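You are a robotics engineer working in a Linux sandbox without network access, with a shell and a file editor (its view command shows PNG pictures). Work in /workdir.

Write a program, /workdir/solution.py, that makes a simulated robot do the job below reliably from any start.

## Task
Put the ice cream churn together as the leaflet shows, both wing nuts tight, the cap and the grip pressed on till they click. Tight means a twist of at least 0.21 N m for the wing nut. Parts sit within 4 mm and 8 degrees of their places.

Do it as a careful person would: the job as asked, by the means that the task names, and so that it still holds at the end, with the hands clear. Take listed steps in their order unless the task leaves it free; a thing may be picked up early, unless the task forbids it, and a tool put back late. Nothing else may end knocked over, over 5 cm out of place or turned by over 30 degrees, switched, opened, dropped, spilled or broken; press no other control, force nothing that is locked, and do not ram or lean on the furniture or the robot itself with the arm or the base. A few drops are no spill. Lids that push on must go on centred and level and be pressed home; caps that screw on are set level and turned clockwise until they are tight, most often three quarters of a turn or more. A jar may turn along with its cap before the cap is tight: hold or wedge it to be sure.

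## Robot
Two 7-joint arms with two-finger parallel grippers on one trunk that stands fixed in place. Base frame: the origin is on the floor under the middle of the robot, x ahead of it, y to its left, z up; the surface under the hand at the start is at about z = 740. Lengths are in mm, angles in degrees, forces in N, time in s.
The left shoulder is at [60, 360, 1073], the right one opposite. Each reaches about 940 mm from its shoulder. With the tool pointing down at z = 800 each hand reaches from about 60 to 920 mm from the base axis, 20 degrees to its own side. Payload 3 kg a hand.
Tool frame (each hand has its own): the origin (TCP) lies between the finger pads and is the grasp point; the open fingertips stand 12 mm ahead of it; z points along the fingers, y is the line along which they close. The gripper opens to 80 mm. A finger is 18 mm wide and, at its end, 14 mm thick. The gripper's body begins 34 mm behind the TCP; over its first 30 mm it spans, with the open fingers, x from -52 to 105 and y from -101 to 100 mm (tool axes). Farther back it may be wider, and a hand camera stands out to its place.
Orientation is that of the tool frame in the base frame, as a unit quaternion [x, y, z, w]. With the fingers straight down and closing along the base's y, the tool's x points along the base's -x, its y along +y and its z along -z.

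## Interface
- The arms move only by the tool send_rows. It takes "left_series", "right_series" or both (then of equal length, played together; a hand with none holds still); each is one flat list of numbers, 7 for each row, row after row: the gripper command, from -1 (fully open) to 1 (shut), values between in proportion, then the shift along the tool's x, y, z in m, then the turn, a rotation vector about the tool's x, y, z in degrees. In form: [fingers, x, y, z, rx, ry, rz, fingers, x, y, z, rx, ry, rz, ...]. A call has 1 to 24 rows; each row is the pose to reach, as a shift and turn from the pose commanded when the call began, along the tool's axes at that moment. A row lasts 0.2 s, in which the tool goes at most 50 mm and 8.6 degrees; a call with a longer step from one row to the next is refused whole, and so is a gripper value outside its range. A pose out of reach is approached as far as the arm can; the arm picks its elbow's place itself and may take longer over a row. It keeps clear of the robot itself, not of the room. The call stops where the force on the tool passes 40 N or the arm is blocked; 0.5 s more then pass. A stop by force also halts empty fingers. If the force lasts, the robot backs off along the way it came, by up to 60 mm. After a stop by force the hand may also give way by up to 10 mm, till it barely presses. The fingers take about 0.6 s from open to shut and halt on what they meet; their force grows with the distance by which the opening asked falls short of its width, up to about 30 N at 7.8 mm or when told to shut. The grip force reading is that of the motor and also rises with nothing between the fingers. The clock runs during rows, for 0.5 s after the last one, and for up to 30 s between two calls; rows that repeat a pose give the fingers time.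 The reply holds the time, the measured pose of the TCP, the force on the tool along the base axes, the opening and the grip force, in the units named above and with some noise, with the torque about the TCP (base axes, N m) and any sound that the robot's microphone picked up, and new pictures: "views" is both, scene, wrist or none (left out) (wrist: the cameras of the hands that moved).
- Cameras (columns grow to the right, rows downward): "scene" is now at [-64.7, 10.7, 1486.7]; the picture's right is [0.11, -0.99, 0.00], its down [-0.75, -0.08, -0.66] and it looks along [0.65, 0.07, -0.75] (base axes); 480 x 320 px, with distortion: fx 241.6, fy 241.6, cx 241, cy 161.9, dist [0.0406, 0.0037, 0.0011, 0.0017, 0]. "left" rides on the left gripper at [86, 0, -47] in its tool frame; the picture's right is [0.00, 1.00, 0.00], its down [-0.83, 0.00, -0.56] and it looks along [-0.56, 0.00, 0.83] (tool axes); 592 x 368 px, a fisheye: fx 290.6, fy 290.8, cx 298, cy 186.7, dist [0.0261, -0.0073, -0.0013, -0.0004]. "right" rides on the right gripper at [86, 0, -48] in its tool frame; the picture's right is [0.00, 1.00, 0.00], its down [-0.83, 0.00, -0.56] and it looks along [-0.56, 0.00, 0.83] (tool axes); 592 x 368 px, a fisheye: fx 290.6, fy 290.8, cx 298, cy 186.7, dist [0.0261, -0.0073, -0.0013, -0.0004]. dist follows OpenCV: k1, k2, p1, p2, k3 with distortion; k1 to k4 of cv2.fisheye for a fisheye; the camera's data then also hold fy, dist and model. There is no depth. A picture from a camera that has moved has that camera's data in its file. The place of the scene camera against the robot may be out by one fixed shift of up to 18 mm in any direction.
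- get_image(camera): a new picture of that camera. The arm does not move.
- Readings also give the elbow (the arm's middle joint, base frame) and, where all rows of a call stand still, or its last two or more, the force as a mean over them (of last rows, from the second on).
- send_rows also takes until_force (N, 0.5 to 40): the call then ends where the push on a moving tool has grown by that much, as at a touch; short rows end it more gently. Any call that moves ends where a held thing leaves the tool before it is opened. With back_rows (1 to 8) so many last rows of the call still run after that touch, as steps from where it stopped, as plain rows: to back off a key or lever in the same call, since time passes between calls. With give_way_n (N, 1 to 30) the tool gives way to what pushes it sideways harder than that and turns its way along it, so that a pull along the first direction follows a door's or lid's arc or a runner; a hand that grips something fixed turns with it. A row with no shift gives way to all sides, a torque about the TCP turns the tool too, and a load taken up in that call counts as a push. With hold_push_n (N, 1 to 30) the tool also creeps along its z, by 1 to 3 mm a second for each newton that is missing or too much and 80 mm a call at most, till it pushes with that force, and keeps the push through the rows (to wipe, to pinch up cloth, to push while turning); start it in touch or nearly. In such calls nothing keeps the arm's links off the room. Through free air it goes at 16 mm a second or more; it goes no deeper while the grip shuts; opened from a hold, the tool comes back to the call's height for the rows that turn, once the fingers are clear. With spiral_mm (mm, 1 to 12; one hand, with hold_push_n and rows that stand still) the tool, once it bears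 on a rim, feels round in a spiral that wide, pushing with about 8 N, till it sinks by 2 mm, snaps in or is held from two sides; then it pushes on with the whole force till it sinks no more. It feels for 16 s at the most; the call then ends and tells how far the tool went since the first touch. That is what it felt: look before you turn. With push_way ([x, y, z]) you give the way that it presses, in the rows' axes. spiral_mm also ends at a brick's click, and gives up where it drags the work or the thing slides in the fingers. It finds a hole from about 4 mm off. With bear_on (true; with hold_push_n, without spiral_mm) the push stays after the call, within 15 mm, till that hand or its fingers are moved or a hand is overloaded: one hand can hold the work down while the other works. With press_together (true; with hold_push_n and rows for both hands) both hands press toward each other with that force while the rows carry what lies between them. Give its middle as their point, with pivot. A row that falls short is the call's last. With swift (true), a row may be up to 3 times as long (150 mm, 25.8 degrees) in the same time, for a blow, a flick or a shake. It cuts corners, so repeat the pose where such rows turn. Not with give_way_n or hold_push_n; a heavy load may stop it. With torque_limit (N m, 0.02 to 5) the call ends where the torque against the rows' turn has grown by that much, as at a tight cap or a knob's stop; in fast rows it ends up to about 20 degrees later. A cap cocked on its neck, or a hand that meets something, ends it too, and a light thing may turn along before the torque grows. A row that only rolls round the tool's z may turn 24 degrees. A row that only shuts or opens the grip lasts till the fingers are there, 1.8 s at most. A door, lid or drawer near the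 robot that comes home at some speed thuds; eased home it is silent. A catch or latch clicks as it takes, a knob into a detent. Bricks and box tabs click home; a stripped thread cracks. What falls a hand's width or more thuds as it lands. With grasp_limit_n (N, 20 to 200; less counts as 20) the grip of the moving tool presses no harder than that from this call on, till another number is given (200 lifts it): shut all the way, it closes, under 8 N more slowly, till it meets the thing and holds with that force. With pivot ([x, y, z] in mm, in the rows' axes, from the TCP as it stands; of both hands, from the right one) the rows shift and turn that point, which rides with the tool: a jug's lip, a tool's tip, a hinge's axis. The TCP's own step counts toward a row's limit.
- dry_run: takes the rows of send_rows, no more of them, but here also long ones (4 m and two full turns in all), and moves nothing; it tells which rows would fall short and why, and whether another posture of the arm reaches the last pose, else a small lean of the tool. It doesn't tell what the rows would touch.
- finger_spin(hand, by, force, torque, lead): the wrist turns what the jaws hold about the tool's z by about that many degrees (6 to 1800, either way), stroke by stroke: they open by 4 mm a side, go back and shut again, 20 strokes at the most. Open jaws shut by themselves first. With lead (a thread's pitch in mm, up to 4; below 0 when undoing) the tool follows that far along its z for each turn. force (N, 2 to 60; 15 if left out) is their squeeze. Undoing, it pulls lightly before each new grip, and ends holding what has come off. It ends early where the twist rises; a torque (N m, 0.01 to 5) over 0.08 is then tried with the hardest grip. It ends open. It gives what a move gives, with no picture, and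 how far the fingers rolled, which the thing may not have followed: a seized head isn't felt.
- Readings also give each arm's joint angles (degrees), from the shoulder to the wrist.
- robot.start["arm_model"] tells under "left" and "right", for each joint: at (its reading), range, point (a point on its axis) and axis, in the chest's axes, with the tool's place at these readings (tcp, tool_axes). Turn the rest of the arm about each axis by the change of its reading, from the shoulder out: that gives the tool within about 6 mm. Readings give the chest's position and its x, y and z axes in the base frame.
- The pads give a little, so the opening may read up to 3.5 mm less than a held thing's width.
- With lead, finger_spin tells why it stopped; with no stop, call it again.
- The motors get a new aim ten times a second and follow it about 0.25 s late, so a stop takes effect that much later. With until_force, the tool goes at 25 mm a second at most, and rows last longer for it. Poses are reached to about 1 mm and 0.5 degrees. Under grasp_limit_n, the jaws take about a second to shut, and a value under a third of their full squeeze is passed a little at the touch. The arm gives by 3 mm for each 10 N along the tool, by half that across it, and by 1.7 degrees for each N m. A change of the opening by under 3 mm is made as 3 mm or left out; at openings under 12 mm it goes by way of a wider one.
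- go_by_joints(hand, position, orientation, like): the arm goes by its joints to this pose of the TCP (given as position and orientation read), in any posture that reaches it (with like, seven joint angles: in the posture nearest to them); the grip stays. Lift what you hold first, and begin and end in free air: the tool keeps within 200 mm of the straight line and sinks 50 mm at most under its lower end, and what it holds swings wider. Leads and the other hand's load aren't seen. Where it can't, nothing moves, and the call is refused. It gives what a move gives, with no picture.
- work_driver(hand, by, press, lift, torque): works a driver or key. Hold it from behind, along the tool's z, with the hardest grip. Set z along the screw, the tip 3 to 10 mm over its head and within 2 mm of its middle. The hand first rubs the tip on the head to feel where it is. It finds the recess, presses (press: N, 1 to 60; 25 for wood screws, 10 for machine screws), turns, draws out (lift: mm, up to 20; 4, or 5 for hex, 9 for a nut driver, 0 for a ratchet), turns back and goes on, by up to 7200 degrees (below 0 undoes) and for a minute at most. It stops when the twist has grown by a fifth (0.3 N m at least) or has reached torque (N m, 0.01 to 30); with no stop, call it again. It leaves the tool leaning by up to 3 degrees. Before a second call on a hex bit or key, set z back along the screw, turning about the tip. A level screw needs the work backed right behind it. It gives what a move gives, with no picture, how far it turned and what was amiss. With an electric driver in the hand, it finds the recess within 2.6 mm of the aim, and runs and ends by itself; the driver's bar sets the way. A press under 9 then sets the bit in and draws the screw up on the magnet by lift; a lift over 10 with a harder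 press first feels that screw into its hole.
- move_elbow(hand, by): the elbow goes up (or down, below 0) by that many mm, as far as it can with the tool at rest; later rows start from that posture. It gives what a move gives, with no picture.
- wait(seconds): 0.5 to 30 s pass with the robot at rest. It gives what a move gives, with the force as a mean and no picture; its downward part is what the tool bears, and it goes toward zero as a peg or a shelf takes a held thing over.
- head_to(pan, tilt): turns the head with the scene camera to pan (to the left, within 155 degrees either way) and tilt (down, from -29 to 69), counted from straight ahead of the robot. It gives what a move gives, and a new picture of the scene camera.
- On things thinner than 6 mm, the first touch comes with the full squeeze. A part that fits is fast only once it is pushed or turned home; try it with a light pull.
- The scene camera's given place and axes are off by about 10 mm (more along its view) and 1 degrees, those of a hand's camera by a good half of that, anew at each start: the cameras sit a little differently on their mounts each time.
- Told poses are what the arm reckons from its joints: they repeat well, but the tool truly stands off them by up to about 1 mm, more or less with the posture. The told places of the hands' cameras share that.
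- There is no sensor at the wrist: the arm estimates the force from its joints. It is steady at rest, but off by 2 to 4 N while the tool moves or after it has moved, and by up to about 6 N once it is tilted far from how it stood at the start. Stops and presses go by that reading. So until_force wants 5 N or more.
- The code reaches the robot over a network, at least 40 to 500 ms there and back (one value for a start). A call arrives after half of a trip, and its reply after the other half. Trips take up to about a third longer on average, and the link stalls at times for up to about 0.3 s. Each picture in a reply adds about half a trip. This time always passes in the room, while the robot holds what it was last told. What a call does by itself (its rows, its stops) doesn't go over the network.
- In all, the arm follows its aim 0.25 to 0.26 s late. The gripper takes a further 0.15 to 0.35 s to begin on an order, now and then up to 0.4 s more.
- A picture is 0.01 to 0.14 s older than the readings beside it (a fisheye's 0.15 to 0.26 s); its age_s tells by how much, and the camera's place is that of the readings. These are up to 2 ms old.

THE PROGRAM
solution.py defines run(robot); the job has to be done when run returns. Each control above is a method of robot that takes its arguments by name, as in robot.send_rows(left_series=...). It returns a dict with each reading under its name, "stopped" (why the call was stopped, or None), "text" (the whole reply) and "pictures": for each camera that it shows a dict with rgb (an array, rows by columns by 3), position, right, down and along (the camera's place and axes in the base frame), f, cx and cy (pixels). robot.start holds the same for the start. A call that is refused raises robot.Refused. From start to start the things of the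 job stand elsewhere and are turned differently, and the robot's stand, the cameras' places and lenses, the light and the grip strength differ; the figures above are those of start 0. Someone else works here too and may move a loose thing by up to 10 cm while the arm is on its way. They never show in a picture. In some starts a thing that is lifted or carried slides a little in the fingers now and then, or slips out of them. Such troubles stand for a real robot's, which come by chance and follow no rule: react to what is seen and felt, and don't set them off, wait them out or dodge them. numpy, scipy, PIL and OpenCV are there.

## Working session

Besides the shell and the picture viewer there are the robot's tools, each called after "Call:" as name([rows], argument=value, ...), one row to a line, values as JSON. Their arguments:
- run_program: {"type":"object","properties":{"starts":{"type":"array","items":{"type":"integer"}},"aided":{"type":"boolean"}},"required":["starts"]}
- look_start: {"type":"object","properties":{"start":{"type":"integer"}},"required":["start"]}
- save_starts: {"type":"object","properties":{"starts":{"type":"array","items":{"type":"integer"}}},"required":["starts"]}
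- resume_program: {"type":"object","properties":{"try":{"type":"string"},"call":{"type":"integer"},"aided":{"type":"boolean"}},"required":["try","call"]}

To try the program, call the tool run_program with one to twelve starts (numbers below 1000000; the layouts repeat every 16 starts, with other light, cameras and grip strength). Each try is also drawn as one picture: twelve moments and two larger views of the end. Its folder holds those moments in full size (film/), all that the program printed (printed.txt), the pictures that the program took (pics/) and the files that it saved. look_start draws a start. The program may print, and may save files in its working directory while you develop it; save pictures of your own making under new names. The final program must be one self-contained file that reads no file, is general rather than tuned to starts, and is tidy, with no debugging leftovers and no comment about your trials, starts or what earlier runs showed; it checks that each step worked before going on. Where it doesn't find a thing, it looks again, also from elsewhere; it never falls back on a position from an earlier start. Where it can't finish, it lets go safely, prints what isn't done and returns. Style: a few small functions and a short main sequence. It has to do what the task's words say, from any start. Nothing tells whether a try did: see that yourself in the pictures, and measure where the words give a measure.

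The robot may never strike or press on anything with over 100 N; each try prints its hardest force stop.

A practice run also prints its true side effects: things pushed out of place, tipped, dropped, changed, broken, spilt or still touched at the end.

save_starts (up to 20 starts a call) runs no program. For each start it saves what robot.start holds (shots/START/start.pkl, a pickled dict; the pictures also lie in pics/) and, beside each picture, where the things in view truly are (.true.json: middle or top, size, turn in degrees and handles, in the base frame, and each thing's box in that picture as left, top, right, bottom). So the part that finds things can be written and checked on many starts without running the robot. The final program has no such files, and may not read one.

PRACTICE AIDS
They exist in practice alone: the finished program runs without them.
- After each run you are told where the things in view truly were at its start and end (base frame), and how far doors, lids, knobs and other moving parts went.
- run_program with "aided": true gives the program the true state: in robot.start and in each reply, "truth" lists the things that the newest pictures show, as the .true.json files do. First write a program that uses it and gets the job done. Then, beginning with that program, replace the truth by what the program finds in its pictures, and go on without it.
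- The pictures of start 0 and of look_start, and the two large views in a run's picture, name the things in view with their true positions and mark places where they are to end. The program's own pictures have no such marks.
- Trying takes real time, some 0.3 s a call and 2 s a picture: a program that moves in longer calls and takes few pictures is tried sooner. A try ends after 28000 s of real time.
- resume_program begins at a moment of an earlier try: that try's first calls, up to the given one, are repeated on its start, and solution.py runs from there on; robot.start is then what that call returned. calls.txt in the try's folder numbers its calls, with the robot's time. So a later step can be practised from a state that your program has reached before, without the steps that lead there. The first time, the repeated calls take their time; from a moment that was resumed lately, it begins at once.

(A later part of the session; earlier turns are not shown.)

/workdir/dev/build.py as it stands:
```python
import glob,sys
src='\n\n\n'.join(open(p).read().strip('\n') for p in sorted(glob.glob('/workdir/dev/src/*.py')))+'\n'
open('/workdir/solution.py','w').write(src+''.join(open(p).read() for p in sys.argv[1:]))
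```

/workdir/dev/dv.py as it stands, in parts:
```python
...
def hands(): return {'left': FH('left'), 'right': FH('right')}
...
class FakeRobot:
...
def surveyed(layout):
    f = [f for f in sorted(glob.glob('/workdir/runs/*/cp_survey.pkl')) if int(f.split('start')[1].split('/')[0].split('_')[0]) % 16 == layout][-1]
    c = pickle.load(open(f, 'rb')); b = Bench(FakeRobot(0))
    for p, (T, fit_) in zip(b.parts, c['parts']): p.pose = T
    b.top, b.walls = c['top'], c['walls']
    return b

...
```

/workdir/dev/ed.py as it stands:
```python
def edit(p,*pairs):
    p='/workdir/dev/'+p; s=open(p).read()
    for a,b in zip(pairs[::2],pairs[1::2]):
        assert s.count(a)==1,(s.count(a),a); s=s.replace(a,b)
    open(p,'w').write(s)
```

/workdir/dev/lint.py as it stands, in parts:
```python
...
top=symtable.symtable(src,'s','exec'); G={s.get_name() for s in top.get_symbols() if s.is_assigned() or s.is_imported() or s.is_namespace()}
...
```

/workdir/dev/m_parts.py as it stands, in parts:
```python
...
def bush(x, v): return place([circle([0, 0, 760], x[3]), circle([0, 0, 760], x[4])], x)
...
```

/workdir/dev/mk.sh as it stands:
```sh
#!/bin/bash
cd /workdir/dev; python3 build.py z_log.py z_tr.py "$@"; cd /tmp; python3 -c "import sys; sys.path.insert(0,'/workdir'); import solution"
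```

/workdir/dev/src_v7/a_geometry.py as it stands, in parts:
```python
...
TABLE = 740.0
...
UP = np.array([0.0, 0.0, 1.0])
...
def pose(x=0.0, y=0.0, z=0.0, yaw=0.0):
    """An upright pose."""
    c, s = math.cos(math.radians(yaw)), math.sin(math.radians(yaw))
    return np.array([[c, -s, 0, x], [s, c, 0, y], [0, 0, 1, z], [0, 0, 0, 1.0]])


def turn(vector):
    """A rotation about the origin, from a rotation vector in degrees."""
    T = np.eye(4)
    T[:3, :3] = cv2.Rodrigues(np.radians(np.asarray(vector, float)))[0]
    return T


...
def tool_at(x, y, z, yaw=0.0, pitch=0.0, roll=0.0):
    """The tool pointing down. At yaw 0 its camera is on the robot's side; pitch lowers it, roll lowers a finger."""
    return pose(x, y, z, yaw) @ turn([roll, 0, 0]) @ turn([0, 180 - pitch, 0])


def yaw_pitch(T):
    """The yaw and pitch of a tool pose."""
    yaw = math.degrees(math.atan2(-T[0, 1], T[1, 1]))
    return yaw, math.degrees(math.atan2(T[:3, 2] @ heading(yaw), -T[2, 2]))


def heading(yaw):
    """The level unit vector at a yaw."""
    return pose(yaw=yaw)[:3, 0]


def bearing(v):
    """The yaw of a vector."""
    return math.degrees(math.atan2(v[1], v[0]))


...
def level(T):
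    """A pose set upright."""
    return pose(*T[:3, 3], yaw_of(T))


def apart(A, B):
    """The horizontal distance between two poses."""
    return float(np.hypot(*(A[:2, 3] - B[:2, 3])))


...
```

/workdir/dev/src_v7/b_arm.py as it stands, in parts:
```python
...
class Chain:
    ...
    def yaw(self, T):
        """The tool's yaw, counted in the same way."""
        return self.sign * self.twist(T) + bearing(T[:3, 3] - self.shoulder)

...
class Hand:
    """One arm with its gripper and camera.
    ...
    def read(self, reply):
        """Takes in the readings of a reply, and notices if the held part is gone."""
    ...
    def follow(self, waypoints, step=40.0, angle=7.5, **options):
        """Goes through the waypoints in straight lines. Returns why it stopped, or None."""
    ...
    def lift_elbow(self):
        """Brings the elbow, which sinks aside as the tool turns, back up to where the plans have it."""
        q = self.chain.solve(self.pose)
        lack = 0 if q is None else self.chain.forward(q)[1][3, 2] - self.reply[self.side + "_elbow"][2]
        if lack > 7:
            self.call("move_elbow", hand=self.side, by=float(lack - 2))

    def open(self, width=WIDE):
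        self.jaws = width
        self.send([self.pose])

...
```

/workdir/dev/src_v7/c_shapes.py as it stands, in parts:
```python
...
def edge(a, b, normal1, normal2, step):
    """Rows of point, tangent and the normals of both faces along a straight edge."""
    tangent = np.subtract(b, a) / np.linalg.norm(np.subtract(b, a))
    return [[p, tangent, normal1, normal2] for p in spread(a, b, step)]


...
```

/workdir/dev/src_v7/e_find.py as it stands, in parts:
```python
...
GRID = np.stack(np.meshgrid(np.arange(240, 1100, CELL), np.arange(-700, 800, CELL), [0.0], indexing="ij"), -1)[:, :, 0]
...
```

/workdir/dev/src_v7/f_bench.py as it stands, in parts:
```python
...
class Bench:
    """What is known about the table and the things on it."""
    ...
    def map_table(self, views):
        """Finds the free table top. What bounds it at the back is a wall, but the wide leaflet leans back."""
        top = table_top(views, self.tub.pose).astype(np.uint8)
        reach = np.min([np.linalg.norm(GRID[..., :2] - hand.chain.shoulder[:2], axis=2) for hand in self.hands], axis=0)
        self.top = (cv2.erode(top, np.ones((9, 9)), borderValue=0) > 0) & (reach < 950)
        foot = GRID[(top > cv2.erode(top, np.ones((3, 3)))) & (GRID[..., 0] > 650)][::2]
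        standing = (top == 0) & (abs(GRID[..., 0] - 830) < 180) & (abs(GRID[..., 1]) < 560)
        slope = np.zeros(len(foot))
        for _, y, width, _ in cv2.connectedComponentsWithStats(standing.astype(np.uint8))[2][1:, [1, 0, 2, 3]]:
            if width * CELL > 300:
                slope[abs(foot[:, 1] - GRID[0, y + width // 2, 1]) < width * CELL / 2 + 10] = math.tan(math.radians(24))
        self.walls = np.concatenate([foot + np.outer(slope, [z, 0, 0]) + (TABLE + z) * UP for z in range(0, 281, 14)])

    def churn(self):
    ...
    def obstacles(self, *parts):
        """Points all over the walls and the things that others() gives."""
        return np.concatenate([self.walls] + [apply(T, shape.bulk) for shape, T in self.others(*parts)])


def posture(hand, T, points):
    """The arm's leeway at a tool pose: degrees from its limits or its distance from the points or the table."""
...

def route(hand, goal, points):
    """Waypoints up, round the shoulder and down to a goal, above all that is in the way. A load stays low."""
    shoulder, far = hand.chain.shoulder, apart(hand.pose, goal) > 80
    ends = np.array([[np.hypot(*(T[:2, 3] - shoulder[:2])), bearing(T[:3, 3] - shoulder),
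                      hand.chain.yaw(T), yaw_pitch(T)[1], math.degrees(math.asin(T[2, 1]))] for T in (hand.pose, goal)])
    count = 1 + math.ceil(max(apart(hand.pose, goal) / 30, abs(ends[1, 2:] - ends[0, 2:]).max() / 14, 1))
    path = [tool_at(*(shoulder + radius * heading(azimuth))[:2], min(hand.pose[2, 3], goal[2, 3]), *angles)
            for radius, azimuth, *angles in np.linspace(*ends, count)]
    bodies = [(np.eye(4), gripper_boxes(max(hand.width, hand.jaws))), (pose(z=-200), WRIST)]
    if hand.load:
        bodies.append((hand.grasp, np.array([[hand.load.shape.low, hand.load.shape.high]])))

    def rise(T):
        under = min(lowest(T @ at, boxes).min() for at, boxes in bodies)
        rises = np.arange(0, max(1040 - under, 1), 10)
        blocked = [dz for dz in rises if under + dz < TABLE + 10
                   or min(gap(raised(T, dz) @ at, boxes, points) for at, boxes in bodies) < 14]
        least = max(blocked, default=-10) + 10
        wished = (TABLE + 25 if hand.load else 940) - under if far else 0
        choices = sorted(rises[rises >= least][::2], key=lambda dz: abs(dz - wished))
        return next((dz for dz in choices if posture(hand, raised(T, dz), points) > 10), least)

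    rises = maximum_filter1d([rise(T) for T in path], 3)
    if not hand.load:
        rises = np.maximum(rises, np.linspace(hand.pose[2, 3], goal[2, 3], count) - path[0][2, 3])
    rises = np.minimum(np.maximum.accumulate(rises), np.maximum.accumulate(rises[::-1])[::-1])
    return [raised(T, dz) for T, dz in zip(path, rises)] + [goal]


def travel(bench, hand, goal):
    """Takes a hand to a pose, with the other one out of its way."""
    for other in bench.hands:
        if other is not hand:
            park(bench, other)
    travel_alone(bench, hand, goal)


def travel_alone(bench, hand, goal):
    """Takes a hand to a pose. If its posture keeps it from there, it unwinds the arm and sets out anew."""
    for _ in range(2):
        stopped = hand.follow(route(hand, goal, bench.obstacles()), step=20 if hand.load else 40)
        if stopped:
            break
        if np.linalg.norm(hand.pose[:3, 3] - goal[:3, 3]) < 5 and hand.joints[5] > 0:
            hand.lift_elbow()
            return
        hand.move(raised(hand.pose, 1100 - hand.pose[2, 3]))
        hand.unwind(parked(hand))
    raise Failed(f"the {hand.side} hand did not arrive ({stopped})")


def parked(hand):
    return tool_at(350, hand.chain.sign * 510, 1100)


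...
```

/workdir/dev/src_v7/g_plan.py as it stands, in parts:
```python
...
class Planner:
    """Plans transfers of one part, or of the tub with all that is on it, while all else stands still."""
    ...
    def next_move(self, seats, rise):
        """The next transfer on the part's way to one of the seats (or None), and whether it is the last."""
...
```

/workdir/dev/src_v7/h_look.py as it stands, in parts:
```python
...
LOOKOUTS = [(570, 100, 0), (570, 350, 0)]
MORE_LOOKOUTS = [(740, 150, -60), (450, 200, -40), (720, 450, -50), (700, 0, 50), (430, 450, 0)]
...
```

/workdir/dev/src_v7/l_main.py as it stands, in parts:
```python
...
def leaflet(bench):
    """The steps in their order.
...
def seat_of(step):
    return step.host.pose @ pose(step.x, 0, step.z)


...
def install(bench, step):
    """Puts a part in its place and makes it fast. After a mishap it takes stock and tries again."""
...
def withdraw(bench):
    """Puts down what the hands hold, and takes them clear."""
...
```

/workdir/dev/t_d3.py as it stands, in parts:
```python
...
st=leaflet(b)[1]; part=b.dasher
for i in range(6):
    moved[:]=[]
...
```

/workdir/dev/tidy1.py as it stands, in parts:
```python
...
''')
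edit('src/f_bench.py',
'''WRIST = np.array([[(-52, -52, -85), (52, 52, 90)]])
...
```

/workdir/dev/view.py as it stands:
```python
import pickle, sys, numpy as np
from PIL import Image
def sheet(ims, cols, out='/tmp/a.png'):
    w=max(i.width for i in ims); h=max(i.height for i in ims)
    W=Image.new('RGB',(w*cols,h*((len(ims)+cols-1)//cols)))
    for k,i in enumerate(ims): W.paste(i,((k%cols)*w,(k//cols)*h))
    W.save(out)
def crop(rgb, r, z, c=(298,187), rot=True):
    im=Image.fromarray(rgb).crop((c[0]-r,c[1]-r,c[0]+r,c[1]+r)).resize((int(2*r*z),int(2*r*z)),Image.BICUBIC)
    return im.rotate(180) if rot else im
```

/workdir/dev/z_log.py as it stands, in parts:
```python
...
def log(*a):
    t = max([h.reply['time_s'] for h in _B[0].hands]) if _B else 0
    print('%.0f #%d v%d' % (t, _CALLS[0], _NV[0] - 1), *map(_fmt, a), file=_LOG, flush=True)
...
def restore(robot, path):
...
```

View /tmp/tops.png

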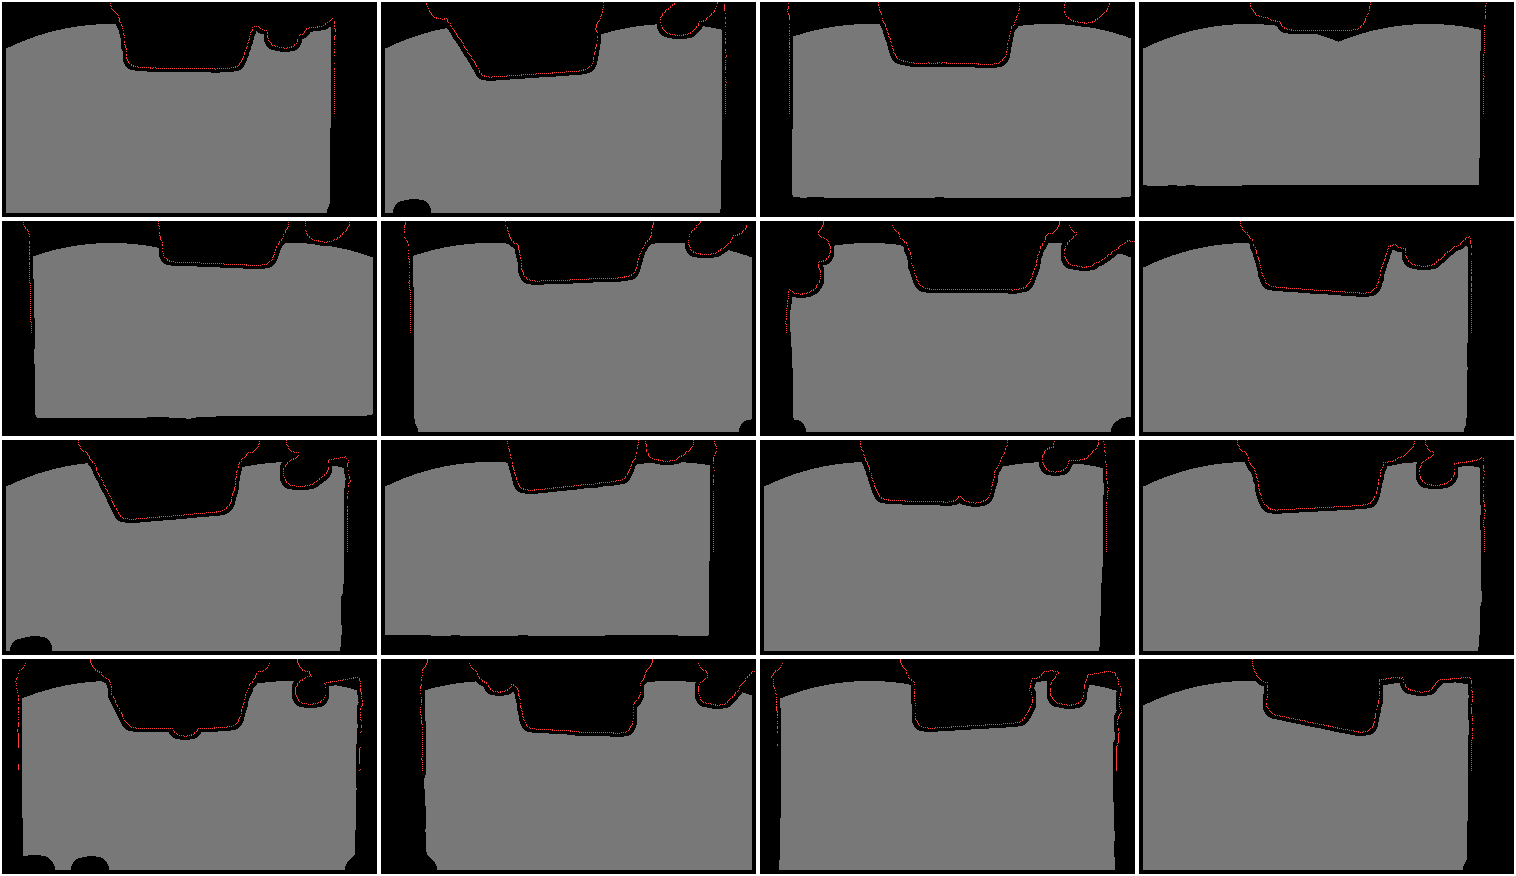

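```bash
cd /workdir/dev; python3 - <<'E'
from ed import edit
edit('src/f_bench.py',
'''        """Finds the free table top. What bounds it at the back is a wall, but the wide leaflet leans back."""
''',
'''        """Finds the free table top, and the walls behind it and just past its left edge. The leaflet leans back."""
''',
'''        self.walls = np.concatenate([foot + np.outer(slope, [z, 0, 0]) + (TABLE + z) * UP for z in range(0, 281, 14)])
''',
'''        back = [foot + np.outer(slope, [z, 0, 0]) + (TABLE + z) * UP for z in range(0, 281, 14)]
        left = max(GRID[top > 0, 1].max(), 620) + 60
        self.walls = np.concatenate([*back, list(itertools.product(range(100, 1000, 25), [left], range(740, 1400, 25)))])
''',
'''def travel(bench, hand, goal):
''',
'''def follow_route(hand, waypoints):
    """Follows a route, and lifts the elbow each time the fingers have swung far. Returns why it stopped, or None."""
    while waypoints:
        count = next((i for i, T in enumerate(waypoints, 1) if T[:3, 2] @ hand.pose[:3, 2] < 0.92), len(waypoints))
        stopped, waypoints = hand.follow(waypoints[:count], step=20 if hand.load else 40), waypoints[count:]
        if stopped:
            return stopped
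        hand.lift_elbow()
    return None


def travel(bench, hand, goal):
''',
'''        stopped = hand.follow(route(hand, goal, bench.obstacles()), step=20 if hand.load else 40)
''',
'''        stopped = follow_route(hand, route(hand, goal, bench.obstacles()))
''',
'''            hand.lift_elbow()
            return
''','''            return
''')
E
python3 lint.py; grep -n "def map_table" -A16 src/f_bench.py; cat z_tr.py | head -40; ls e_base.py && cat e_base.py | head -30
```

```text
long fit 28
2084 lines [978]
97:    def map_table(self, views):
98-        """Finds the free table top, and the walls behind it and just past its left edge. The leaflet leans back."""
99-        top = table_top(views, self.tub.pose).astype(np.uint8)
100-        reach = np.min([np.linalg.norm(GRID[..., :2] - hand.chain.shoulder[:2], axis=2) for hand in self.hands], axis=0)
101-        self.top = (cv2.erode(top, np.ones((9, 9)), borderValue=0) > 0) & (reach < 950)
102-        foot = GRID[(top > cv2.erode(top, np.ones((3, 3)))) & (GRID[..., 0] > 650)][::2]
103-        standing = (top == 0) & (abs(GRID[..., 0] - 830) < 180) & (abs(GRID[..., 1]) < 560)
104-        slope = np.zeros(len(foot))
105-        for _, y, width, _ in cv2.connectedComponentsWithStats(standing.astype(np.uint8))[2][1:, [1, 0, 2, 3]]:
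106-            if width * CELL > 300:
107-                slope[abs(foot[:, 1] - GRID[0, y + width // 2, 1]) < width * CELL / 2 + 10] = math.tan(math.radians(24))
108-        back = [foot + np.outer(slope, [z, 0, 0]) + (TABLE + z) * UP for z in range(0, 281, 14)]
109-        left = max(GRID[top > 0, 1].max(), 620) + 60
110-        self.walls = np.concatenate([*back, list(itertools.product(range(100, 1000, 25), [left], range(740, 1400, 25)))])
111-
112-    def churn(self):
113-        """The tub and all that is fitted to it."""
def _off(a, k, r): return ('off %.2f %.2f %.1f' % tuple((a[0].load.pose - a[1])[:3, 3]), a[0].force) if a[0].load else ()
trace('sight', lambda a, k, r: ('tub', a[0].tub.pose)); trace('steer', _off); trace('slide_on', lambda a, k, r: _off(a[1:], k, r)); trace('lower_dasher'); trace('lower_lid', lambda a, k, r: _off(a[1:], k, r))
trace('inspect', lambda a, k, r: (a[2].pose, 'tub', a[0].tub.pose, *([a[0].dasher.pose] if a[0].dasher.fitted else []), *([a[0].crank.pose] if a[0].crank.fitted else []))); trace('seated'); trace('shake_lid')
trace('regrip', lambda a, k, r: (a[2].pose, 'w', a[1].width, 'tub', a[0].tub.pose)); trace('run_down', lambda a, k, r: (a[0].width,)); trace('tighten', lambda a, k, r: ('idle', np.mean(a[2]), np.std(a[2]), 'Mz', _TW[:], a[0].width))
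trace('place'); trace('true_crank', lambda a, k, r: (askew(a[0]),)); trace('drag_churn', lambda a, k, r: (a[0].tub.pose,)); trace('put_aside'); trace('look_for', lambda a, k, r: (a[1].part.pose,)); trace('press_cap'); trace('press_grip'); trace('screw_down', lambda a, k, r: (a[1].pose,)); trace('touch', lambda a, k, r: (r.pose,))
_TW = []; _spin = spin
def spin(h, c, a, step=22.5, **k):
    r = _spin(h, c, a, step, **k)
    if a == 4: _TW.append(int(round(100 * h.torque[2])))
    else: _TW.clear()
    return r
_send = Hand.send
def _send2(h, *a, **k):
    r = _send(h, *a, **k)
    if any(_sys._getframe(i).f_code.co_name.startswith('press_') for i in (3, 4)) and not any(_sys._getframe(i).f_code.co_name in ('touch', 'true_crank') for i in (3, 4)): log('  press z %.1f' % h.pose[2, 3], h.force, np.hypot(*h.torque[:2]))
    return r
Hand.send = _send2
_install = install; _survey = survey
def install(b, step): _install(b, step); checkpoint(b, step.part.name.split()[-1] + str(b.parts.index(step.part)))
def survey(b): _survey(b); checkpoint(b, 'survey')
_nm = Planner.next_move
def _nm2(self, *a):
    try: r = _nm(self, *a)
    except Failed as e: log('plan FAILED', e); raise
    log('plan', self.part, self.part.pose, r); return r
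Planner.next_move = _nm2
_mc = measure_churn
def measure_churn(b, *a):
    T = b.tub.pose; _mc(b, *a)
    if not alike(T, b.tub.pose, 6, 6): log('churn MOVED', T, b.tub.pose)
_shut = Hand.shut
def _shut2(h): _shut(h); log('shut', h.width)
Hand.shut = _shut2
_mr = make_room
def make_room(b, p):
    t = _time.time(); r = _mr(b, p)
    if r or _time.time() - t > 10: log('make_room', p, '->', r, 'real %.0f' % (_time.time() - t))
    return r
def _guard(name):
    f = globals()[name]
e_base.py
trace('sight', lambda a, k, r: (a[2].pose,)); trace('slide_on'); trace('fetch')
_d = descend.__wrapped__
def descend(h, T, *a, **k):
    r = _d(h, T, *a, **k); log('  desc', r, 'off %.2f %.2f %.1f' % tuple((h.load.pose - T)[:3, 3]), 'lean', lean(h.load.pose), h.force); return r
def spin(h, c, by, per=20, dz=0, **k):
    n = math.ceil(abs(by) / per)
    return h.send([raised(about(c, pose(yaw=-by * (i + 1) / n)) @ h.pose, dz * (i + 1) / n) for i in range(n)], **k)
def see(b, h, part, seat):
    v = h.look(); T, a = snap(part.shape, seat, [v], [0.5, 0.5, 4, 1.5, 1.5, 5], b.others(part)); log('SEEN', part, a, T, 'off', (T - seat)[:3, 3]); return T
def done(b, h, part, seat):
    let_go(h, 70); see(b, h, part, seat); part.pose = seat; part.fitted = True; checkpoint(b, part.name.split()[-1] + str(b.parts.index(part)))
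def retry(b, part, *a, **k):
    for _ in range(4):
        try: return bring(b, part, *a, **k)
        except Dropped as e: log(e); find(b, [part])
def screw(b, h, nut, seat):
    c = seat[:3, 3]; sign = h.chain.sign
    spin(h, c, 90 + sign * (h.chain.twist(h.pose) + 45), hold_push_n=5, torque_limit=0.25); log('first', nut.pose, h.force, h.torque * 100)
    for i in range(40):
        G = h.grasp; P = nut.pose; h.hold(None, None); h.open(46); spin(h, c, -180, 22.5)
        if i < 4 or i % 4 == 0: P = see(b, h, nut, pose(*c[:2], P[2, 3], bearing(P[:3, 0])))
        else: P = pose(*c[:2], P[2, 3], bearing(P[:3, 0]))
        h.move(P @ pose(yaw=180) @ inverse(G)); h.shut(); h.hold(nut, G); t0 = h.torque[2]; y0 = h.chain.yaw(h.pose)
        s = spin(h, c, 180, 15, hold_push_n=5, torque_limit=0.2); log('stroke', i, 'z', nut.pose[2, 3] - c[2], 'turned', y0 - h.chain.yaw(h.pose), 'w', h.width, h.force, t0, h.torque[2])
        if s: break
    for i in range(8):
        spin(h, c, 4, 2); log(' more', y0 - h.chain.yaw(h.pose), h.torque[2], h.width)
        if abs(h.torque[2] - t0) > 0.4: break
    h.look()
def press(b, h, seat):
```

```bash
cd /workdir/dev; python3 - <<'E'
from ed import edit
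edit('src/f_bench.py',
'''        left = max(GRID[top > 0, 1].max(), 620) + 60
        self.walls = np.concatenate([*back, list(itertools.product(range(100, 1000, 25), [left], range(740, 1400, 25)))])
''',
'''        left = GRID[top > 0, 1].max(initial=620) + 60
        side = [(x, left, TABLE + z) for x in range(100, 1000, 25) for z in range(0, 650, 25)]
        self.walls = np.concatenate([*back, side])
''')
E
python3 lint.py
cat > t_wall.py <<'E'
exec(open('dv.py').read())
for l in map(int, sys.argv[1:]):
    out = []
    for wall in (0, 1):
        b = surveyed(l); costs = []
        if wall:
            left = max(GRID[b.top, 1].max() + 16, 620) + 60
            b.walls = np.concatenate([b.walls, [(x, left, TABLE + z) for x in range(100, 1000, 25) for z in range(0, 650, 25)]])
        for step in leaflet(b):
            part = step.part
            if part.pose is None: continue
            seats = [level(seat_of(step) @ pose(0, 0, 10 * (part is b.lid), yaw)) for yaw in step.yaws]
            tr, last = Planner(b, part).next_move(seats, step.looks[0])
            costs.append(round(tr.cost) if tr else -1)
            part.pose = seats[0]; part.fitted = True
        out.append(costs)
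    h = b.hands[0]
    print(l, 'left', left, 'same' if out[0] == out[1] else out, 'parked %.0f' % posture(h, parked(h), b.obstacles()), [round(posture(h, tool_at(x, y, 1100, yaw, -20), b.obstacles())) for x, y, yaw in LOOKOUTS + MORE_LOOKOUTS], flush=True)
E
cat par.sh; (time ./par.sh t_wall.py 13 2 4 5 6 12 14 9) 2>&1 | tail -14
```

```text
long fit 28
2085 lines []
#!/bin/bash
# par.sh script a b c ... : splits the arguments over two processes
s=$1; shift; n=$(( ($# + 1) / 2 ))
export OMP_NUM_THREADS=1 OPENBLAS_NUM_THREADS=1
python3 $s "${@:1:$n}" > /tmp/o1 2>&1 &
python3 $s "${@:$((n+1))}" > /tmp/o2 2>&1; wait; cat /tmp/o1 /tmp/o2
13 left 700.0 same parked 22 [62, 69, 0, 50, 42, 23, 43]
2 left 744.0 same parked 22 [62, 69, 0, 50, 42, 23, 43]
4 left 748.0 same parked 22 [62, 69, 0, 50, 42, 23, 43]
5 left 744.0 same parked 22 [62, 69, 0, 50, 42, 23, 43]
6 left 752.0 same parked 22 [62, 69, 0, 50, 42, 23, 43]
12 left 792.0 same parked 22 [62, 69, 0, 50, 42, 23, 43]
14 left 796.0 same parked 22 [62, 69, 0, 50, 42, 23, 43]
9 left 856.0 same parked 22 [62, 69, 0, 50, 42, 23, 43]

real	5m1.849s
user	9m14.699s
sys	0m0.643s
```

```bash
cd /workdir/dev; grep -H "CHECKPOINT cap10" ../runs/061_start{113,116,120}/log.txt; cat > e30.py <<'E'
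_le = Hand.lift_elbow
def _le2(h):
    before = h.joints.copy(); n = _CALLS[0]; _le(h)
    if _CALLS[0] > n: log('  elbow', h.side, np.round(yaw_pitch(h.pose)), before.round(), '->', h.joints.round())
Hand.lift_elbow = _le2
def run(robot):
    t = robot.start['time_s']
    if 1062 < t < 1064:
        b = Bench(robot); c = pickle.load(open('/workdir/runs/061_start119/cp_nut6.pkl', 'rb')); d = pickle.load(open('/workdir/runs/061_start119/v131.pkl', 'rb'))['state']
        for p, (T, f) in zip(b.parts, d['parts']): p.pose, p.fitted = T, f
        for h, m, tint in zip(b.hands, c['mount'], c['tint']): h.mount, h.table_tint = m, tint
        b.top, b.walls = c['top'], c['walls']; b.bush.fell = True
        steps = leaflet(b)[6:7]
    else:
        for s in (113, 116, 120):
            try: b = restore(robot, f'061_start{s}/cp_cap10'); break
            except AssertionError: pass
        steps = leaflet(b)[9:]
    for step in steps: install(b, step)
    withdraw(b)
E
./mk.sh e30.py
```

```text
../runs/061_start113/log.txt:1160 #590 v151 CHECKPOINT cap10 real 1929
../runs/061_start116/log.txt:1138 #570 v154 CHECKPOINT cap10 real 1986
../runs/061_start120/log.txt:1286 #575 v146 CHECKPOINT cap10 real 2057
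```

Call:
resume_program(try="061_start119", call=506)

```text
start 119: the program ran to its end; ended at 1340 s after 112 calls; force stops 0; side effects: none; picture: runs/064_start119/film.png
truly, at the start (base frame, mm): churn tub middle [560.0, 122.0, 822.0], turned -177.0 degrees; cream can middle [700.0, 349.0, 792.0], turned 118.0 degrees; churn dasher middle [705.0, 480.0, 824.0], turned 21.0 degrees; can lid middle [355.0, 263.0, 752.0], turned -59.0 degrees; churn yoke middle [612.0, -139.0, 746.0], turned 173.0 degrees; bearing bush middle [444.0, 504.0, 750.0], turned -44.0 degrees; churn crank middle [369.0, 109.0, 759.0], turned -45.0 degrees; wing nut middle [771.0, -239.0, 746.0], turned 78.0 degrees; wing nut middle [657.0, -245.0, 746.0], turned -44.0 degrees; shaft cap middle [760.0, -72.0, 748.0], turned -19.0 degrees; crank grip middle [531.0, -19.0, 752.0], turned 3.0 degrees; leaflet middle [914.0, 69.0, 873.0], turned -94.0 degrees
truly, at the end (base frame, mm): churn tub middle [560.0, 121.0, 822.0], turned -179.0 degrees; cream can middle [560.0, 121.0, 806.0], turned 121.0 degrees; churn dasher middle [560.0, 120.0, 842.0], turned -89.0 degrees; can lid middle [560.0, 120.0, 865.0], turned -88.0 degrees; churn yoke middle [560.0, 120.0, 886.0], turned -179.0 degrees; bearing bush middle [560.0, 121.0, 890.0], turned -150.0 degrees; churn crank middle [369.0, 109.0, 759.0], turned -45.0 degrees; wing nut middle [655.0, 122.0, 902.0], turned -94.0 degrees; wing nut middle [465.0, 119.0, 902.0], turned 107.0 degrees; shaft cap middle [760.0, -72.0, 748.0], turned -19.0 degrees; crank grip middle [531.0, -19.0, 752.0], turned 3.0 degrees
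```

```bash
cd /workdir/runs; grep -v -E "measure_load|shut |approach|find_again" 064_start119/log.txt | cut -c1-190 | head -60
```

```text
1063 #0 v-1 plan bush <554.8 285.3 760.1 y-0.0 l180.0> (Tr(left yp[-90. -45.] w32 goal<670.2 438.5 760.6 y8.5 l105.0>) c315 False)
1117 #11 v3 take bush -> True w 30.50
1121 #13 v3   elbow left [-107.   -2.] [  40.   34.  -36.  125.   35.   31. -128.] -> [  28.   30.  -25.  126.   23.   28. -120.]
1125 #15 v3   elbow left [-94. -35.] [ 50.  54. -49. 115.   7.  29. -86.] -> [ 23.  40. -23. 113. -37.  35. -58.]
1127 #17 v3   elbow left [-90. -45.] [ 26.  44. -27. 108. -40.  44. -53.] -> [ 21.  42. -22. 107. -44.  46. -50.]
1130 #20 v4    > send_rows in row 12 (left hand): the force on the tool changed by as much as was asked  F [2.1 2.2 2.7] z 759.10
1136 #22 v4 set_down left -> None
1136 #22 v4 plan bush <670.2 438.5 760.6 y8.5 l105.0> (Tr(left yp[-90.  30.] w32 goal<768.0 458.8 743.4 y151.5 l20.0>) c230 False)
1148 #26 v4   elbow left [ -6. -50.] [ -1.  70. -21.  27.   2. 132. -23.] -> [ -1.  70. -21.  27.   2. 132. -22.]
1150 #28 v4   elbow left [ -6. -50.] [ -1.  69. -21.  27.   2. 132. -22.] -> [ -1.  69. -21.  27.   2. 132. -22.]
1152 #30 v4   elbow left [ -5. -50.] [ -2.  69. -21.  28.   3. 132. -21.] -> [ -2.  69. -21.  28.   3. 132. -21.]
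1154 #32 v4   elbow left [ -4. -50.] [ -1.  68. -21.  29.   3. 131. -21.] -> [ -1.  68. -21.  29.   3. 131. -21.]
1156 #34 v4   elbow left [ -3. -50.] [ -2.  68. -20.  30.   4. 131. -20.] -> [ -2.  68. -20.  30.   4. 131. -20.]
1158 #36 v4   elbow left [ -2. -50.] [ -4.  72. -20.  23.   5. 134. -18.] -> [ -3.  68. -18.  30.   3. 131. -18.]
1199 #53 v9 find -> None
1199 #53 v9 take bush -> False w 80.00
1199 #53 v9 plan bush <674.3 427.6 748.8 y-176.7 l63.0> (Tr(left yp[-90. -23.] w32 goal<672.0 -7.5 741.7 y-180.0 l10.0>) c114 False)
1233 #64 v13 take bush -> True w 30.80
1244 #67 v13   elbow left [-90. -19.] [ 49.  54. -24.  72.   3.  68. -59.] -> [ 48.  53. -21.  73.   1.  68. -58.]
1247 #69 v13   elbow left [-90. -23.] [ 49.  61. -20.  65.  -0.  70. -54.] -> [ 47.  61. -18.  65.  -2.  70. -53.]
1256 #74 v14 set_down left -> None
1256 #74 v14 plan bush <672.0 -7.5 740.0 y-180.0 l0.0> (Tr(right yp[79.  0.] w32 goal<560.0 119.8 879.8 y153.9 l0.0>) c23 True)
1268 #77 v14   elbow left [ 0. -0.] [ 11. -50. -32. 151. -25.  76.  -4.] -> [-10. -44. -14. 152. -11.  71. -17.]
1288 #87 v18 take bush -> True w 30.60
1302 #93 v21 sight right dasher -> <560.6 119.6 879.5 y152.4 l0.0> tub <560.3 120.3 739.8 y-179.3 l0.0>
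1310 #97 v21 steer right -> None off -0.43 0.16 40.2 [ 1.4 -1.3  1.2]
1310 #98 v21    > send_rows in row 22 (right hand): the force on the tool changed by as much as was asked  F [ 1.2 -0.6  0.8] z 916.80
1317 #100 v21    > send_rows in row 5 (right hand): the force on the tool changed by as much as was asked  F [ 1.7 -0.3  2.7] z 906.50
1320 #101 v22 slide_on right -> True off -0.10 0.25 0.8 [1.4 0.1 2.3]
1328 #106 v24 inspect right bush -> True <560.6 120.3 880.4 y152.4 l1.3> tub <560.3 120.3 739.7 y-179.2 l0.0> <560.8 120.0 757.7 y-178.8 l0.0>
1328 #106 v24 seated right -> True
1328 #106 v24 place -> None
1328 #106 v24 CHECKPOINT bush8 real 1609
```

```bash
cd /workdir/dev; cat > t_fade.py <<'E'
exec(open('dv.py').read())
b = Bench(FakeRobot(0)); h = b.hands[0]; rng = np.random.default_rng(1); pts = np.zeros((0, 3))
def sample():
    while True:
        T = tool_at(rng.uniform(400, 850), rng.uniform(-200, 480), rng.uniform(790, 880), rng.uniform(0, 360), rng.choice([0, 0, 0, 15, -15, 30, 38, -30, -45, -55, -65]))
        if posture(h, T, pts) > 12: return T
def worst(A, B, fade):
    sh = h.chain.shoulder
    ends = np.array([[np.hypot(*(T[:2, 3] - sh[:2])), bearing(T[:3, 3] - sh), h.chain.yaw(T), yaw_pitch(T)[1]] for T in (A, B)])
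    n = 1 + math.ceil(max(apart(A, B) / 40, abs(ends[1, 2:] - ends[0, 2:]).max() / 18, 1)); t = np.linspace(0, 1, n)
    rows = np.linspace(*ends, n)
    if fade:
        k = max(abs(ends[1, 2] - ends[0, 2]) / fade, 1)
        rows[:, 3] = ends[0, 3] * (1 - k * t).clip(0) + ends[1, 3] * (1 - k * (1 - t)).clip(0)
    z = max(A[2, 3], B[2, 3])
    return min(posture(h, tool_at(*(sh + r * heading(a))[:2], z, y, p), pts) for r, a, y, p in rows)
res = []
for i in range(150):
    A, B = sample(), sample()
    res.append([worst(A, B, f) for f in (0, 40, 60, 90)])
res = np.array(res)
for lim in (1, 5, 10): print(lim, (res < lim).sum(0))
print('worse than old', [(int(((res[:, j] < 5) & (res[:, 0] >= 5)).sum())) for j in range(4)])
E
time python3 t_fade.py
```

```text
1 [10  0  0  3]
5 [18  2  4  8]
10 [26  7 10 18]
worse than old [0, 0, 0, 0]
real	0m5.305s
user	0m5.349s
sys	0m0.064s
```

```bash
cd /workdir/dev; python3 - <<'E'
s = open('t_fade.py').read()
a = s.index("    if fade:"); b = s.index("    z = max")
s = s[:a] + '''    if fade:
        floor, rate = fade
        turned = abs(rows[:, 2:3] - ends[:, 2])
        limit = np.maximum((abs(ends[:, 3]) - rate * turned).max(1), floor)
        rows[:, 3] = rows[:, 3].clip(-limit, limit)
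''' + s[b:]
s = s.replace("(0, 40, 60, 90)", "(0, (20, 1), (15, 1), (10, 1), (0, 1), (15, 0.7))").replace("range(150)", "range(400)").replace("range(4)", "range(6)")
open('t_fade2.py', 'w').write(s)
E
time python3 t_fade2.py
```

```text
1 [27 17 13 11  6 14]
5 [38 25 22 14  9 23]
10 [54 43 42 36 25 41]
worse than old [0, 0, 0, 0, 2, 0]
real	0m20.854s
user	0m20.815s
sys	0m0.059s
```

```bash
cd /workdir/dev; sed -i 's/range(150)/range(400)/' t_fade.py; python3 t_fade.py; python3 - <<'E'
s = open('/workdir/dev/t_fade.py').read()
s = s.replace("    if fade:", "    if fade and abs(ends[:, 3]).max() > 21:")
open('/workdir/dev/t_fade3.py', 'w').write(s)
E
python3 t_fade3.py
```

```text
1 [27  2  5  8]
5 [38  5 10 17]
10 [54 21 25 34]
worse than old [0, 0, 2, 1]
1 [27  3  6  9]
5 [38  7 12 19]
10 [54 25 29 38]
worse than old [0, 0, 2, 1]
```

```bash
cd /workdir/dev; python3 - <<'E'
from ed import edit
edit('src/f_bench.py',
'''def route(hand, goal, points):
    """Waypoints up, round the shoulder and down to a goal, above all that is in the way. A load stays low."""
    shoulder, far = hand.chain.shoulder, apart(hand.pose, goal) > 80
    ends = np.array([[np.hypot(*(T[:2, 3] - shoulder[:2])), bearing(T[:3, 3] - shoulder),
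                      hand.chain.yaw(T), yaw_pitch(T)[1], math.degrees(math.asin(T[2, 1]))] for T in (hand.pose, goal)])
    count = 1 + math.ceil(max(apart(hand.pose, goal) / 30, abs(ends[1, 2:] - ends[0, 2:]).max() / 14, 1))
    path = [tool_at(*(shoulder + radius * heading(azimuth))[:2], min(hand.pose[2, 3], goal[2, 3]), *angles)
            for radius, azimuth, *angles in np.linspace(*ends, count)]
    bodies =''',
'''def sweep(hand, goal):
    """Tool poses on a level arc round the shoulder to a goal. A steeply pitched tool straightens for a long turn."""
    shoulder = hand.chain.shoulder
    ends = np.array([[np.hypot(*(T[:2, 3] - shoulder[:2])), bearing(T[:3, 3] - shoulder),
                      hand.chain.yaw(T), yaw_pitch(T)[1], math.degrees(math.asin(T[2, 1]))] for T in (hand.pose, goal)])
    count = 1 + math.ceil(max(apart(hand.pose, goal) / 30, abs(ends[1, 2:] - ends[0, 2:]).max() / 14, 1))
    stations = np.linspace(*ends, count)
    if abs(ends[:, 3]).max() > 22:
        fading = 1 - np.linspace(0, max(np.ptp(ends[:, 2]) / 50, 1), count).clip(max=1)
        stations[:, 3] = ends[:, 3] @ [fading, fading[::-1]]
    return [tool_at(*(shoulder + radius * heading(azimuth))[:2], min(hand.pose[2, 3], goal[2, 3]), *angles)
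            for radius, azimuth, *angles in stations]


def route(hand, goal, points):
    """Waypoints up, round the shoulder and down to a goal, above all that is in the way. A load stays low."""
    path, far = sweep(hand, goal), apart(hand.pose, goal) > 80
    bodies =''',
'''np.linspace(hand.pose[2, 3], goal[2, 3], count) - path[0][2, 3])''', '''np.linspace(hand.pose[2, 3], goal[2, 3], len(path)) - path[0][2, 3])''')
E
python3 lint.py; python3 t_119.py | tail -10 | cut -c1-110; ./mk.sh e30.py
```

```text
long fit 28
2094 lines []
314.7981222604617 [670.2  438.53 760.62] (-90.00000000000003, -44.99999999999998)
[554. 285. 790.] [-120.   30.] post 33 q [  -4.   29.    6.  125.   33.   47. -145.] ball 9 [595. 356. 934.] g
[573. 303. 790.] [-116.   19.] post 22 q [  -3.   28.    6.  127.   26.   36. -135.] ball 7 [ 548.  270. 1024.
[592. 323. 800.] [-111.    8.] post 15 q [  -0.   26.    3.  128.   14.   29. -121.] ball 7 [ 528.  264. 1021.
[609. 344. 800.] [-107.   -2.] post 11 q [   3.   27.   -1.  127.   -4.   25. -102.] ball 7 [ 511.  270. 1003.
[626. 367. 800.] [-103.  -13.] post 12 q [  7.  29.  -6. 124. -22.  26. -81.] ball 7 [507. 285. 988.] gap 102 
[642. 391. 800.] [-99. -24.] post 18 q [ 10.  32. -10. 119. -37.  32. -65.] ball 7 [515. 297. 978.] gap 99 [54
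[657. 416. 800.] [-94. -34.] post 26 q [ 12.  36. -12. 113. -46.  40. -54.] ball 7 [532. 301. 966.] gap 91 [54
[670. 442. 780.] [-90. -45.] post 34 q [ 13.  43. -13. 106. -52.  49. -46.] ball 7 [555. 302. 932.] gap 68 [55
[670. 442. 798.] [-90. -45.] post 36 q [ 13.  41. -12. 107. -52.  50. -47.] ball 7 [555. 300. 948.] gap 77 [55
```

Call:
resume_program(try="061_start120", call=575)

```text
start 120: the program ran to its end; ended at 1453 s after 82 calls; force stops 0; side effects: none; picture: runs/065_start120/film.png
truly, at the start (base frame, mm): churn tub middle [620.0, 97.0, 822.0], turned -21.0 degrees; cream can middle [583.0, 334.0, 792.0], turned 68.0 degrees; churn dasher middle [361.0, 236.0, 824.0], turned -21.0 degrees; can lid middle [789.0, 432.0, 752.0], turned -140.0 degrees; churn yoke middle [495.0, -103.0, 746.0], turned -164.0 degrees; bearing bush middle [385.0, 332.0, 750.0], turned -90.0 degrees; churn crank middle [554.0, -232.0, 759.0], turned 72.0 degrees; wing nut middle [445.0, 205.0, 746.0], turned 139.0 degrees; wing nut middle [664.0, -118.0, 746.0], turned -98.0 degrees; shaft cap middle [854.0, -246.0, 748.0], turned -28.0 degrees; crank grip middle [654.0, -180.0, 752.0], turned 36.0 degrees; leaflet middle [890.0, 114.0, 873.0], turned -85.0 degrees
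truly, at the end (base frame, mm): churn tub middle [615.0, 95.0, 822.0], turned -16.0 degrees; cream can middle [614.0, 95.0, 806.0], turned 31.0 degrees; can lid middle [614.0, 95.0, 865.0], turned -157.0 degrees; churn yoke middle [615.0, 95.0, 886.0], turned 164.0 degrees; bearing bush middle [615.0, 95.0, 890.0], turned -105.0 degrees; churn crank middle [642.0, 86.0, 918.0], turned -17.0 degrees; wing nut middle [706.0, 69.0, 902.0], turned 24.0 degrees; wing nut middle [524.0, 122.0, 902.0], turned -65.0 degrees; shaft cap middle [615.0, 94.0, 928.0], turned 18.0 degrees; crank grip middle [672.0, 77.0, 926.0], turned -137.0 degrees
```

```bash
cd /workdir/runs; grep -v -E "measure_load|shut |approach|find_again|  press z" 065_start120/log.txt | cut -c1-170 | head -40
```

```text
1286 #575 v-1 plan grip <669.2 -168.8 752.0 y-54.2 l90.0> (Tr(left yp[-150.  -60.] w25 goal<529.0 -149.1 740.0 y120.0 l0.0>) c193 False)
1302 #579 v-1   elbow left [29. 24.] [  5.  35.  38.  95. -53.  58.  96.] -> [ 15.  32.  26.  96. -46.  53.  92.]
1319 #588 v3 take grip -> True w 23.50
1324 #590 v3   elbow left [-4.  6.] [ 24.  67.  34.  63. -44.  56.  59.] -> [ 33.  63.  18.  65. -26.  52.  53.]
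1331 #592 v3   elbow left [-124.  -32.] [ 38.  59.  24.  71. -53.  76. -45.] -> [ 42.  58.  18.  72. -48.  73. -47.]
1338 #597 v4    > send_rows in row 8 (left hand): the force on the tool changed by as much as was asked  F [0.  0.9 4.4] z 770.70
1343 #599 v4 set_down left -> None
1343 #599 v4 plan grip <529.0 -149.1 740.0 y120.0 l0.0> (Tr(left yp[-47.   0.] w25 goal<670.5 78.3 905.2 y133.1 l0.0>) c9 True)
1349 #602 v4   elbow left [-99.  -0.] [ 25.  45.  27.  91. -25.  50. -37.] -> [ 31.  43.  19.  92. -18.  48. -41.]
1366 #611 v8 take grip -> True w 24.60
1383 #618 v11 sight left crank -> <670.5 78.9 905.4 y133.7 l2.9> tub <615.1 96.0 740.0 y-16.7 l0.0>
1391 #622 v11 steer left -> None off 1.21 -0.70 31.0 [-1.1 -0.4  0.3]
1391 #623 v11    > send_rows in row 22 (left hand): the force on the tool changed by as much as was asked  F [ 1.1 -0.4  3.5] z 936.90
1397 #624 v12 slide_on left -> True off 0.23 -0.46 1.0 [ 0.9 -0.6  3.5]
1406 #629 v14 inspect left grip -> True <670.3 78.7 907.0 y134.0 l3.2> tub <615.1 95.7 740.0 y-16.4 l0.0> <614.8 94.7 758.0 y-15.7 l0.0> <614.5 94.9 900.3 y-16.2 l2.9>
1406 #629 v14 seated left -> True
1406 #629 v14 place -> None
1409 #631 v14    > send_rows in row 16 (left hand): the force on the tool changed by as much as was asked  F [-2.9 -0.9  3.5] z 955.70
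1413 #631 v14 touch -> left <645.1 86.2 955.7 y73.7 l168.6>
1434 #648 v14    > send_rows  heard: snap F [ 0.2  1.3 35.5] z 952.80
1442 #652 v16 inspect left grip -> True <670.8 77.9 905.7 y-16.4 l3.5> tub <615.1 95.5 740.4 y-16.5 l0.0> <614.8 94.4 758.4 y-15.8 l0.0> <614.4 94.7 900.6 y-16.7 l2.9>
1442 #652 v16 true_crank left -> None 0.19
1442 #652 v16 press_grip grip -> None
1442 #652 v16 CHECKPOINT grip7 real 1992
```

```bash
cd /workdir/dev; cp -r src src_v8; python3 build.py; python3 lint.py; cd /tmp; python3 -c "import sys; sys.path.insert(0,'/workdir'); import solution; print('imports')"; grep -n -i -E "pickle|open\(['\"]|log\(|DEV|debug|start [0-9]|print\(" /workdir/solution.py | grep -v "np.log" ; wc -l /workdir/solution.py; tail -14 /workdir/solution.py; cp /workdir/solution.py /workdir/dev/final_v8.py
```

```text
long fit 28
2094 lines []
imports
2093:        print(f"Stopped: {trouble}. Not done:", ", ".join(step.part.name for step in steps))
2094 /workdir/solution.py
            park(bench, hand)


def run(robot):
    bench = Bench(robot)
    steps = leaflet(bench)
    try:
        survey(bench)
        while steps:
            install(bench, steps[0])
            steps.pop(0)
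    except Exception as trouble:
        print(f"Stopped: {trouble}. Not done:", ", ".join(step.part.name for step in steps))
    withdraw(bench)
```

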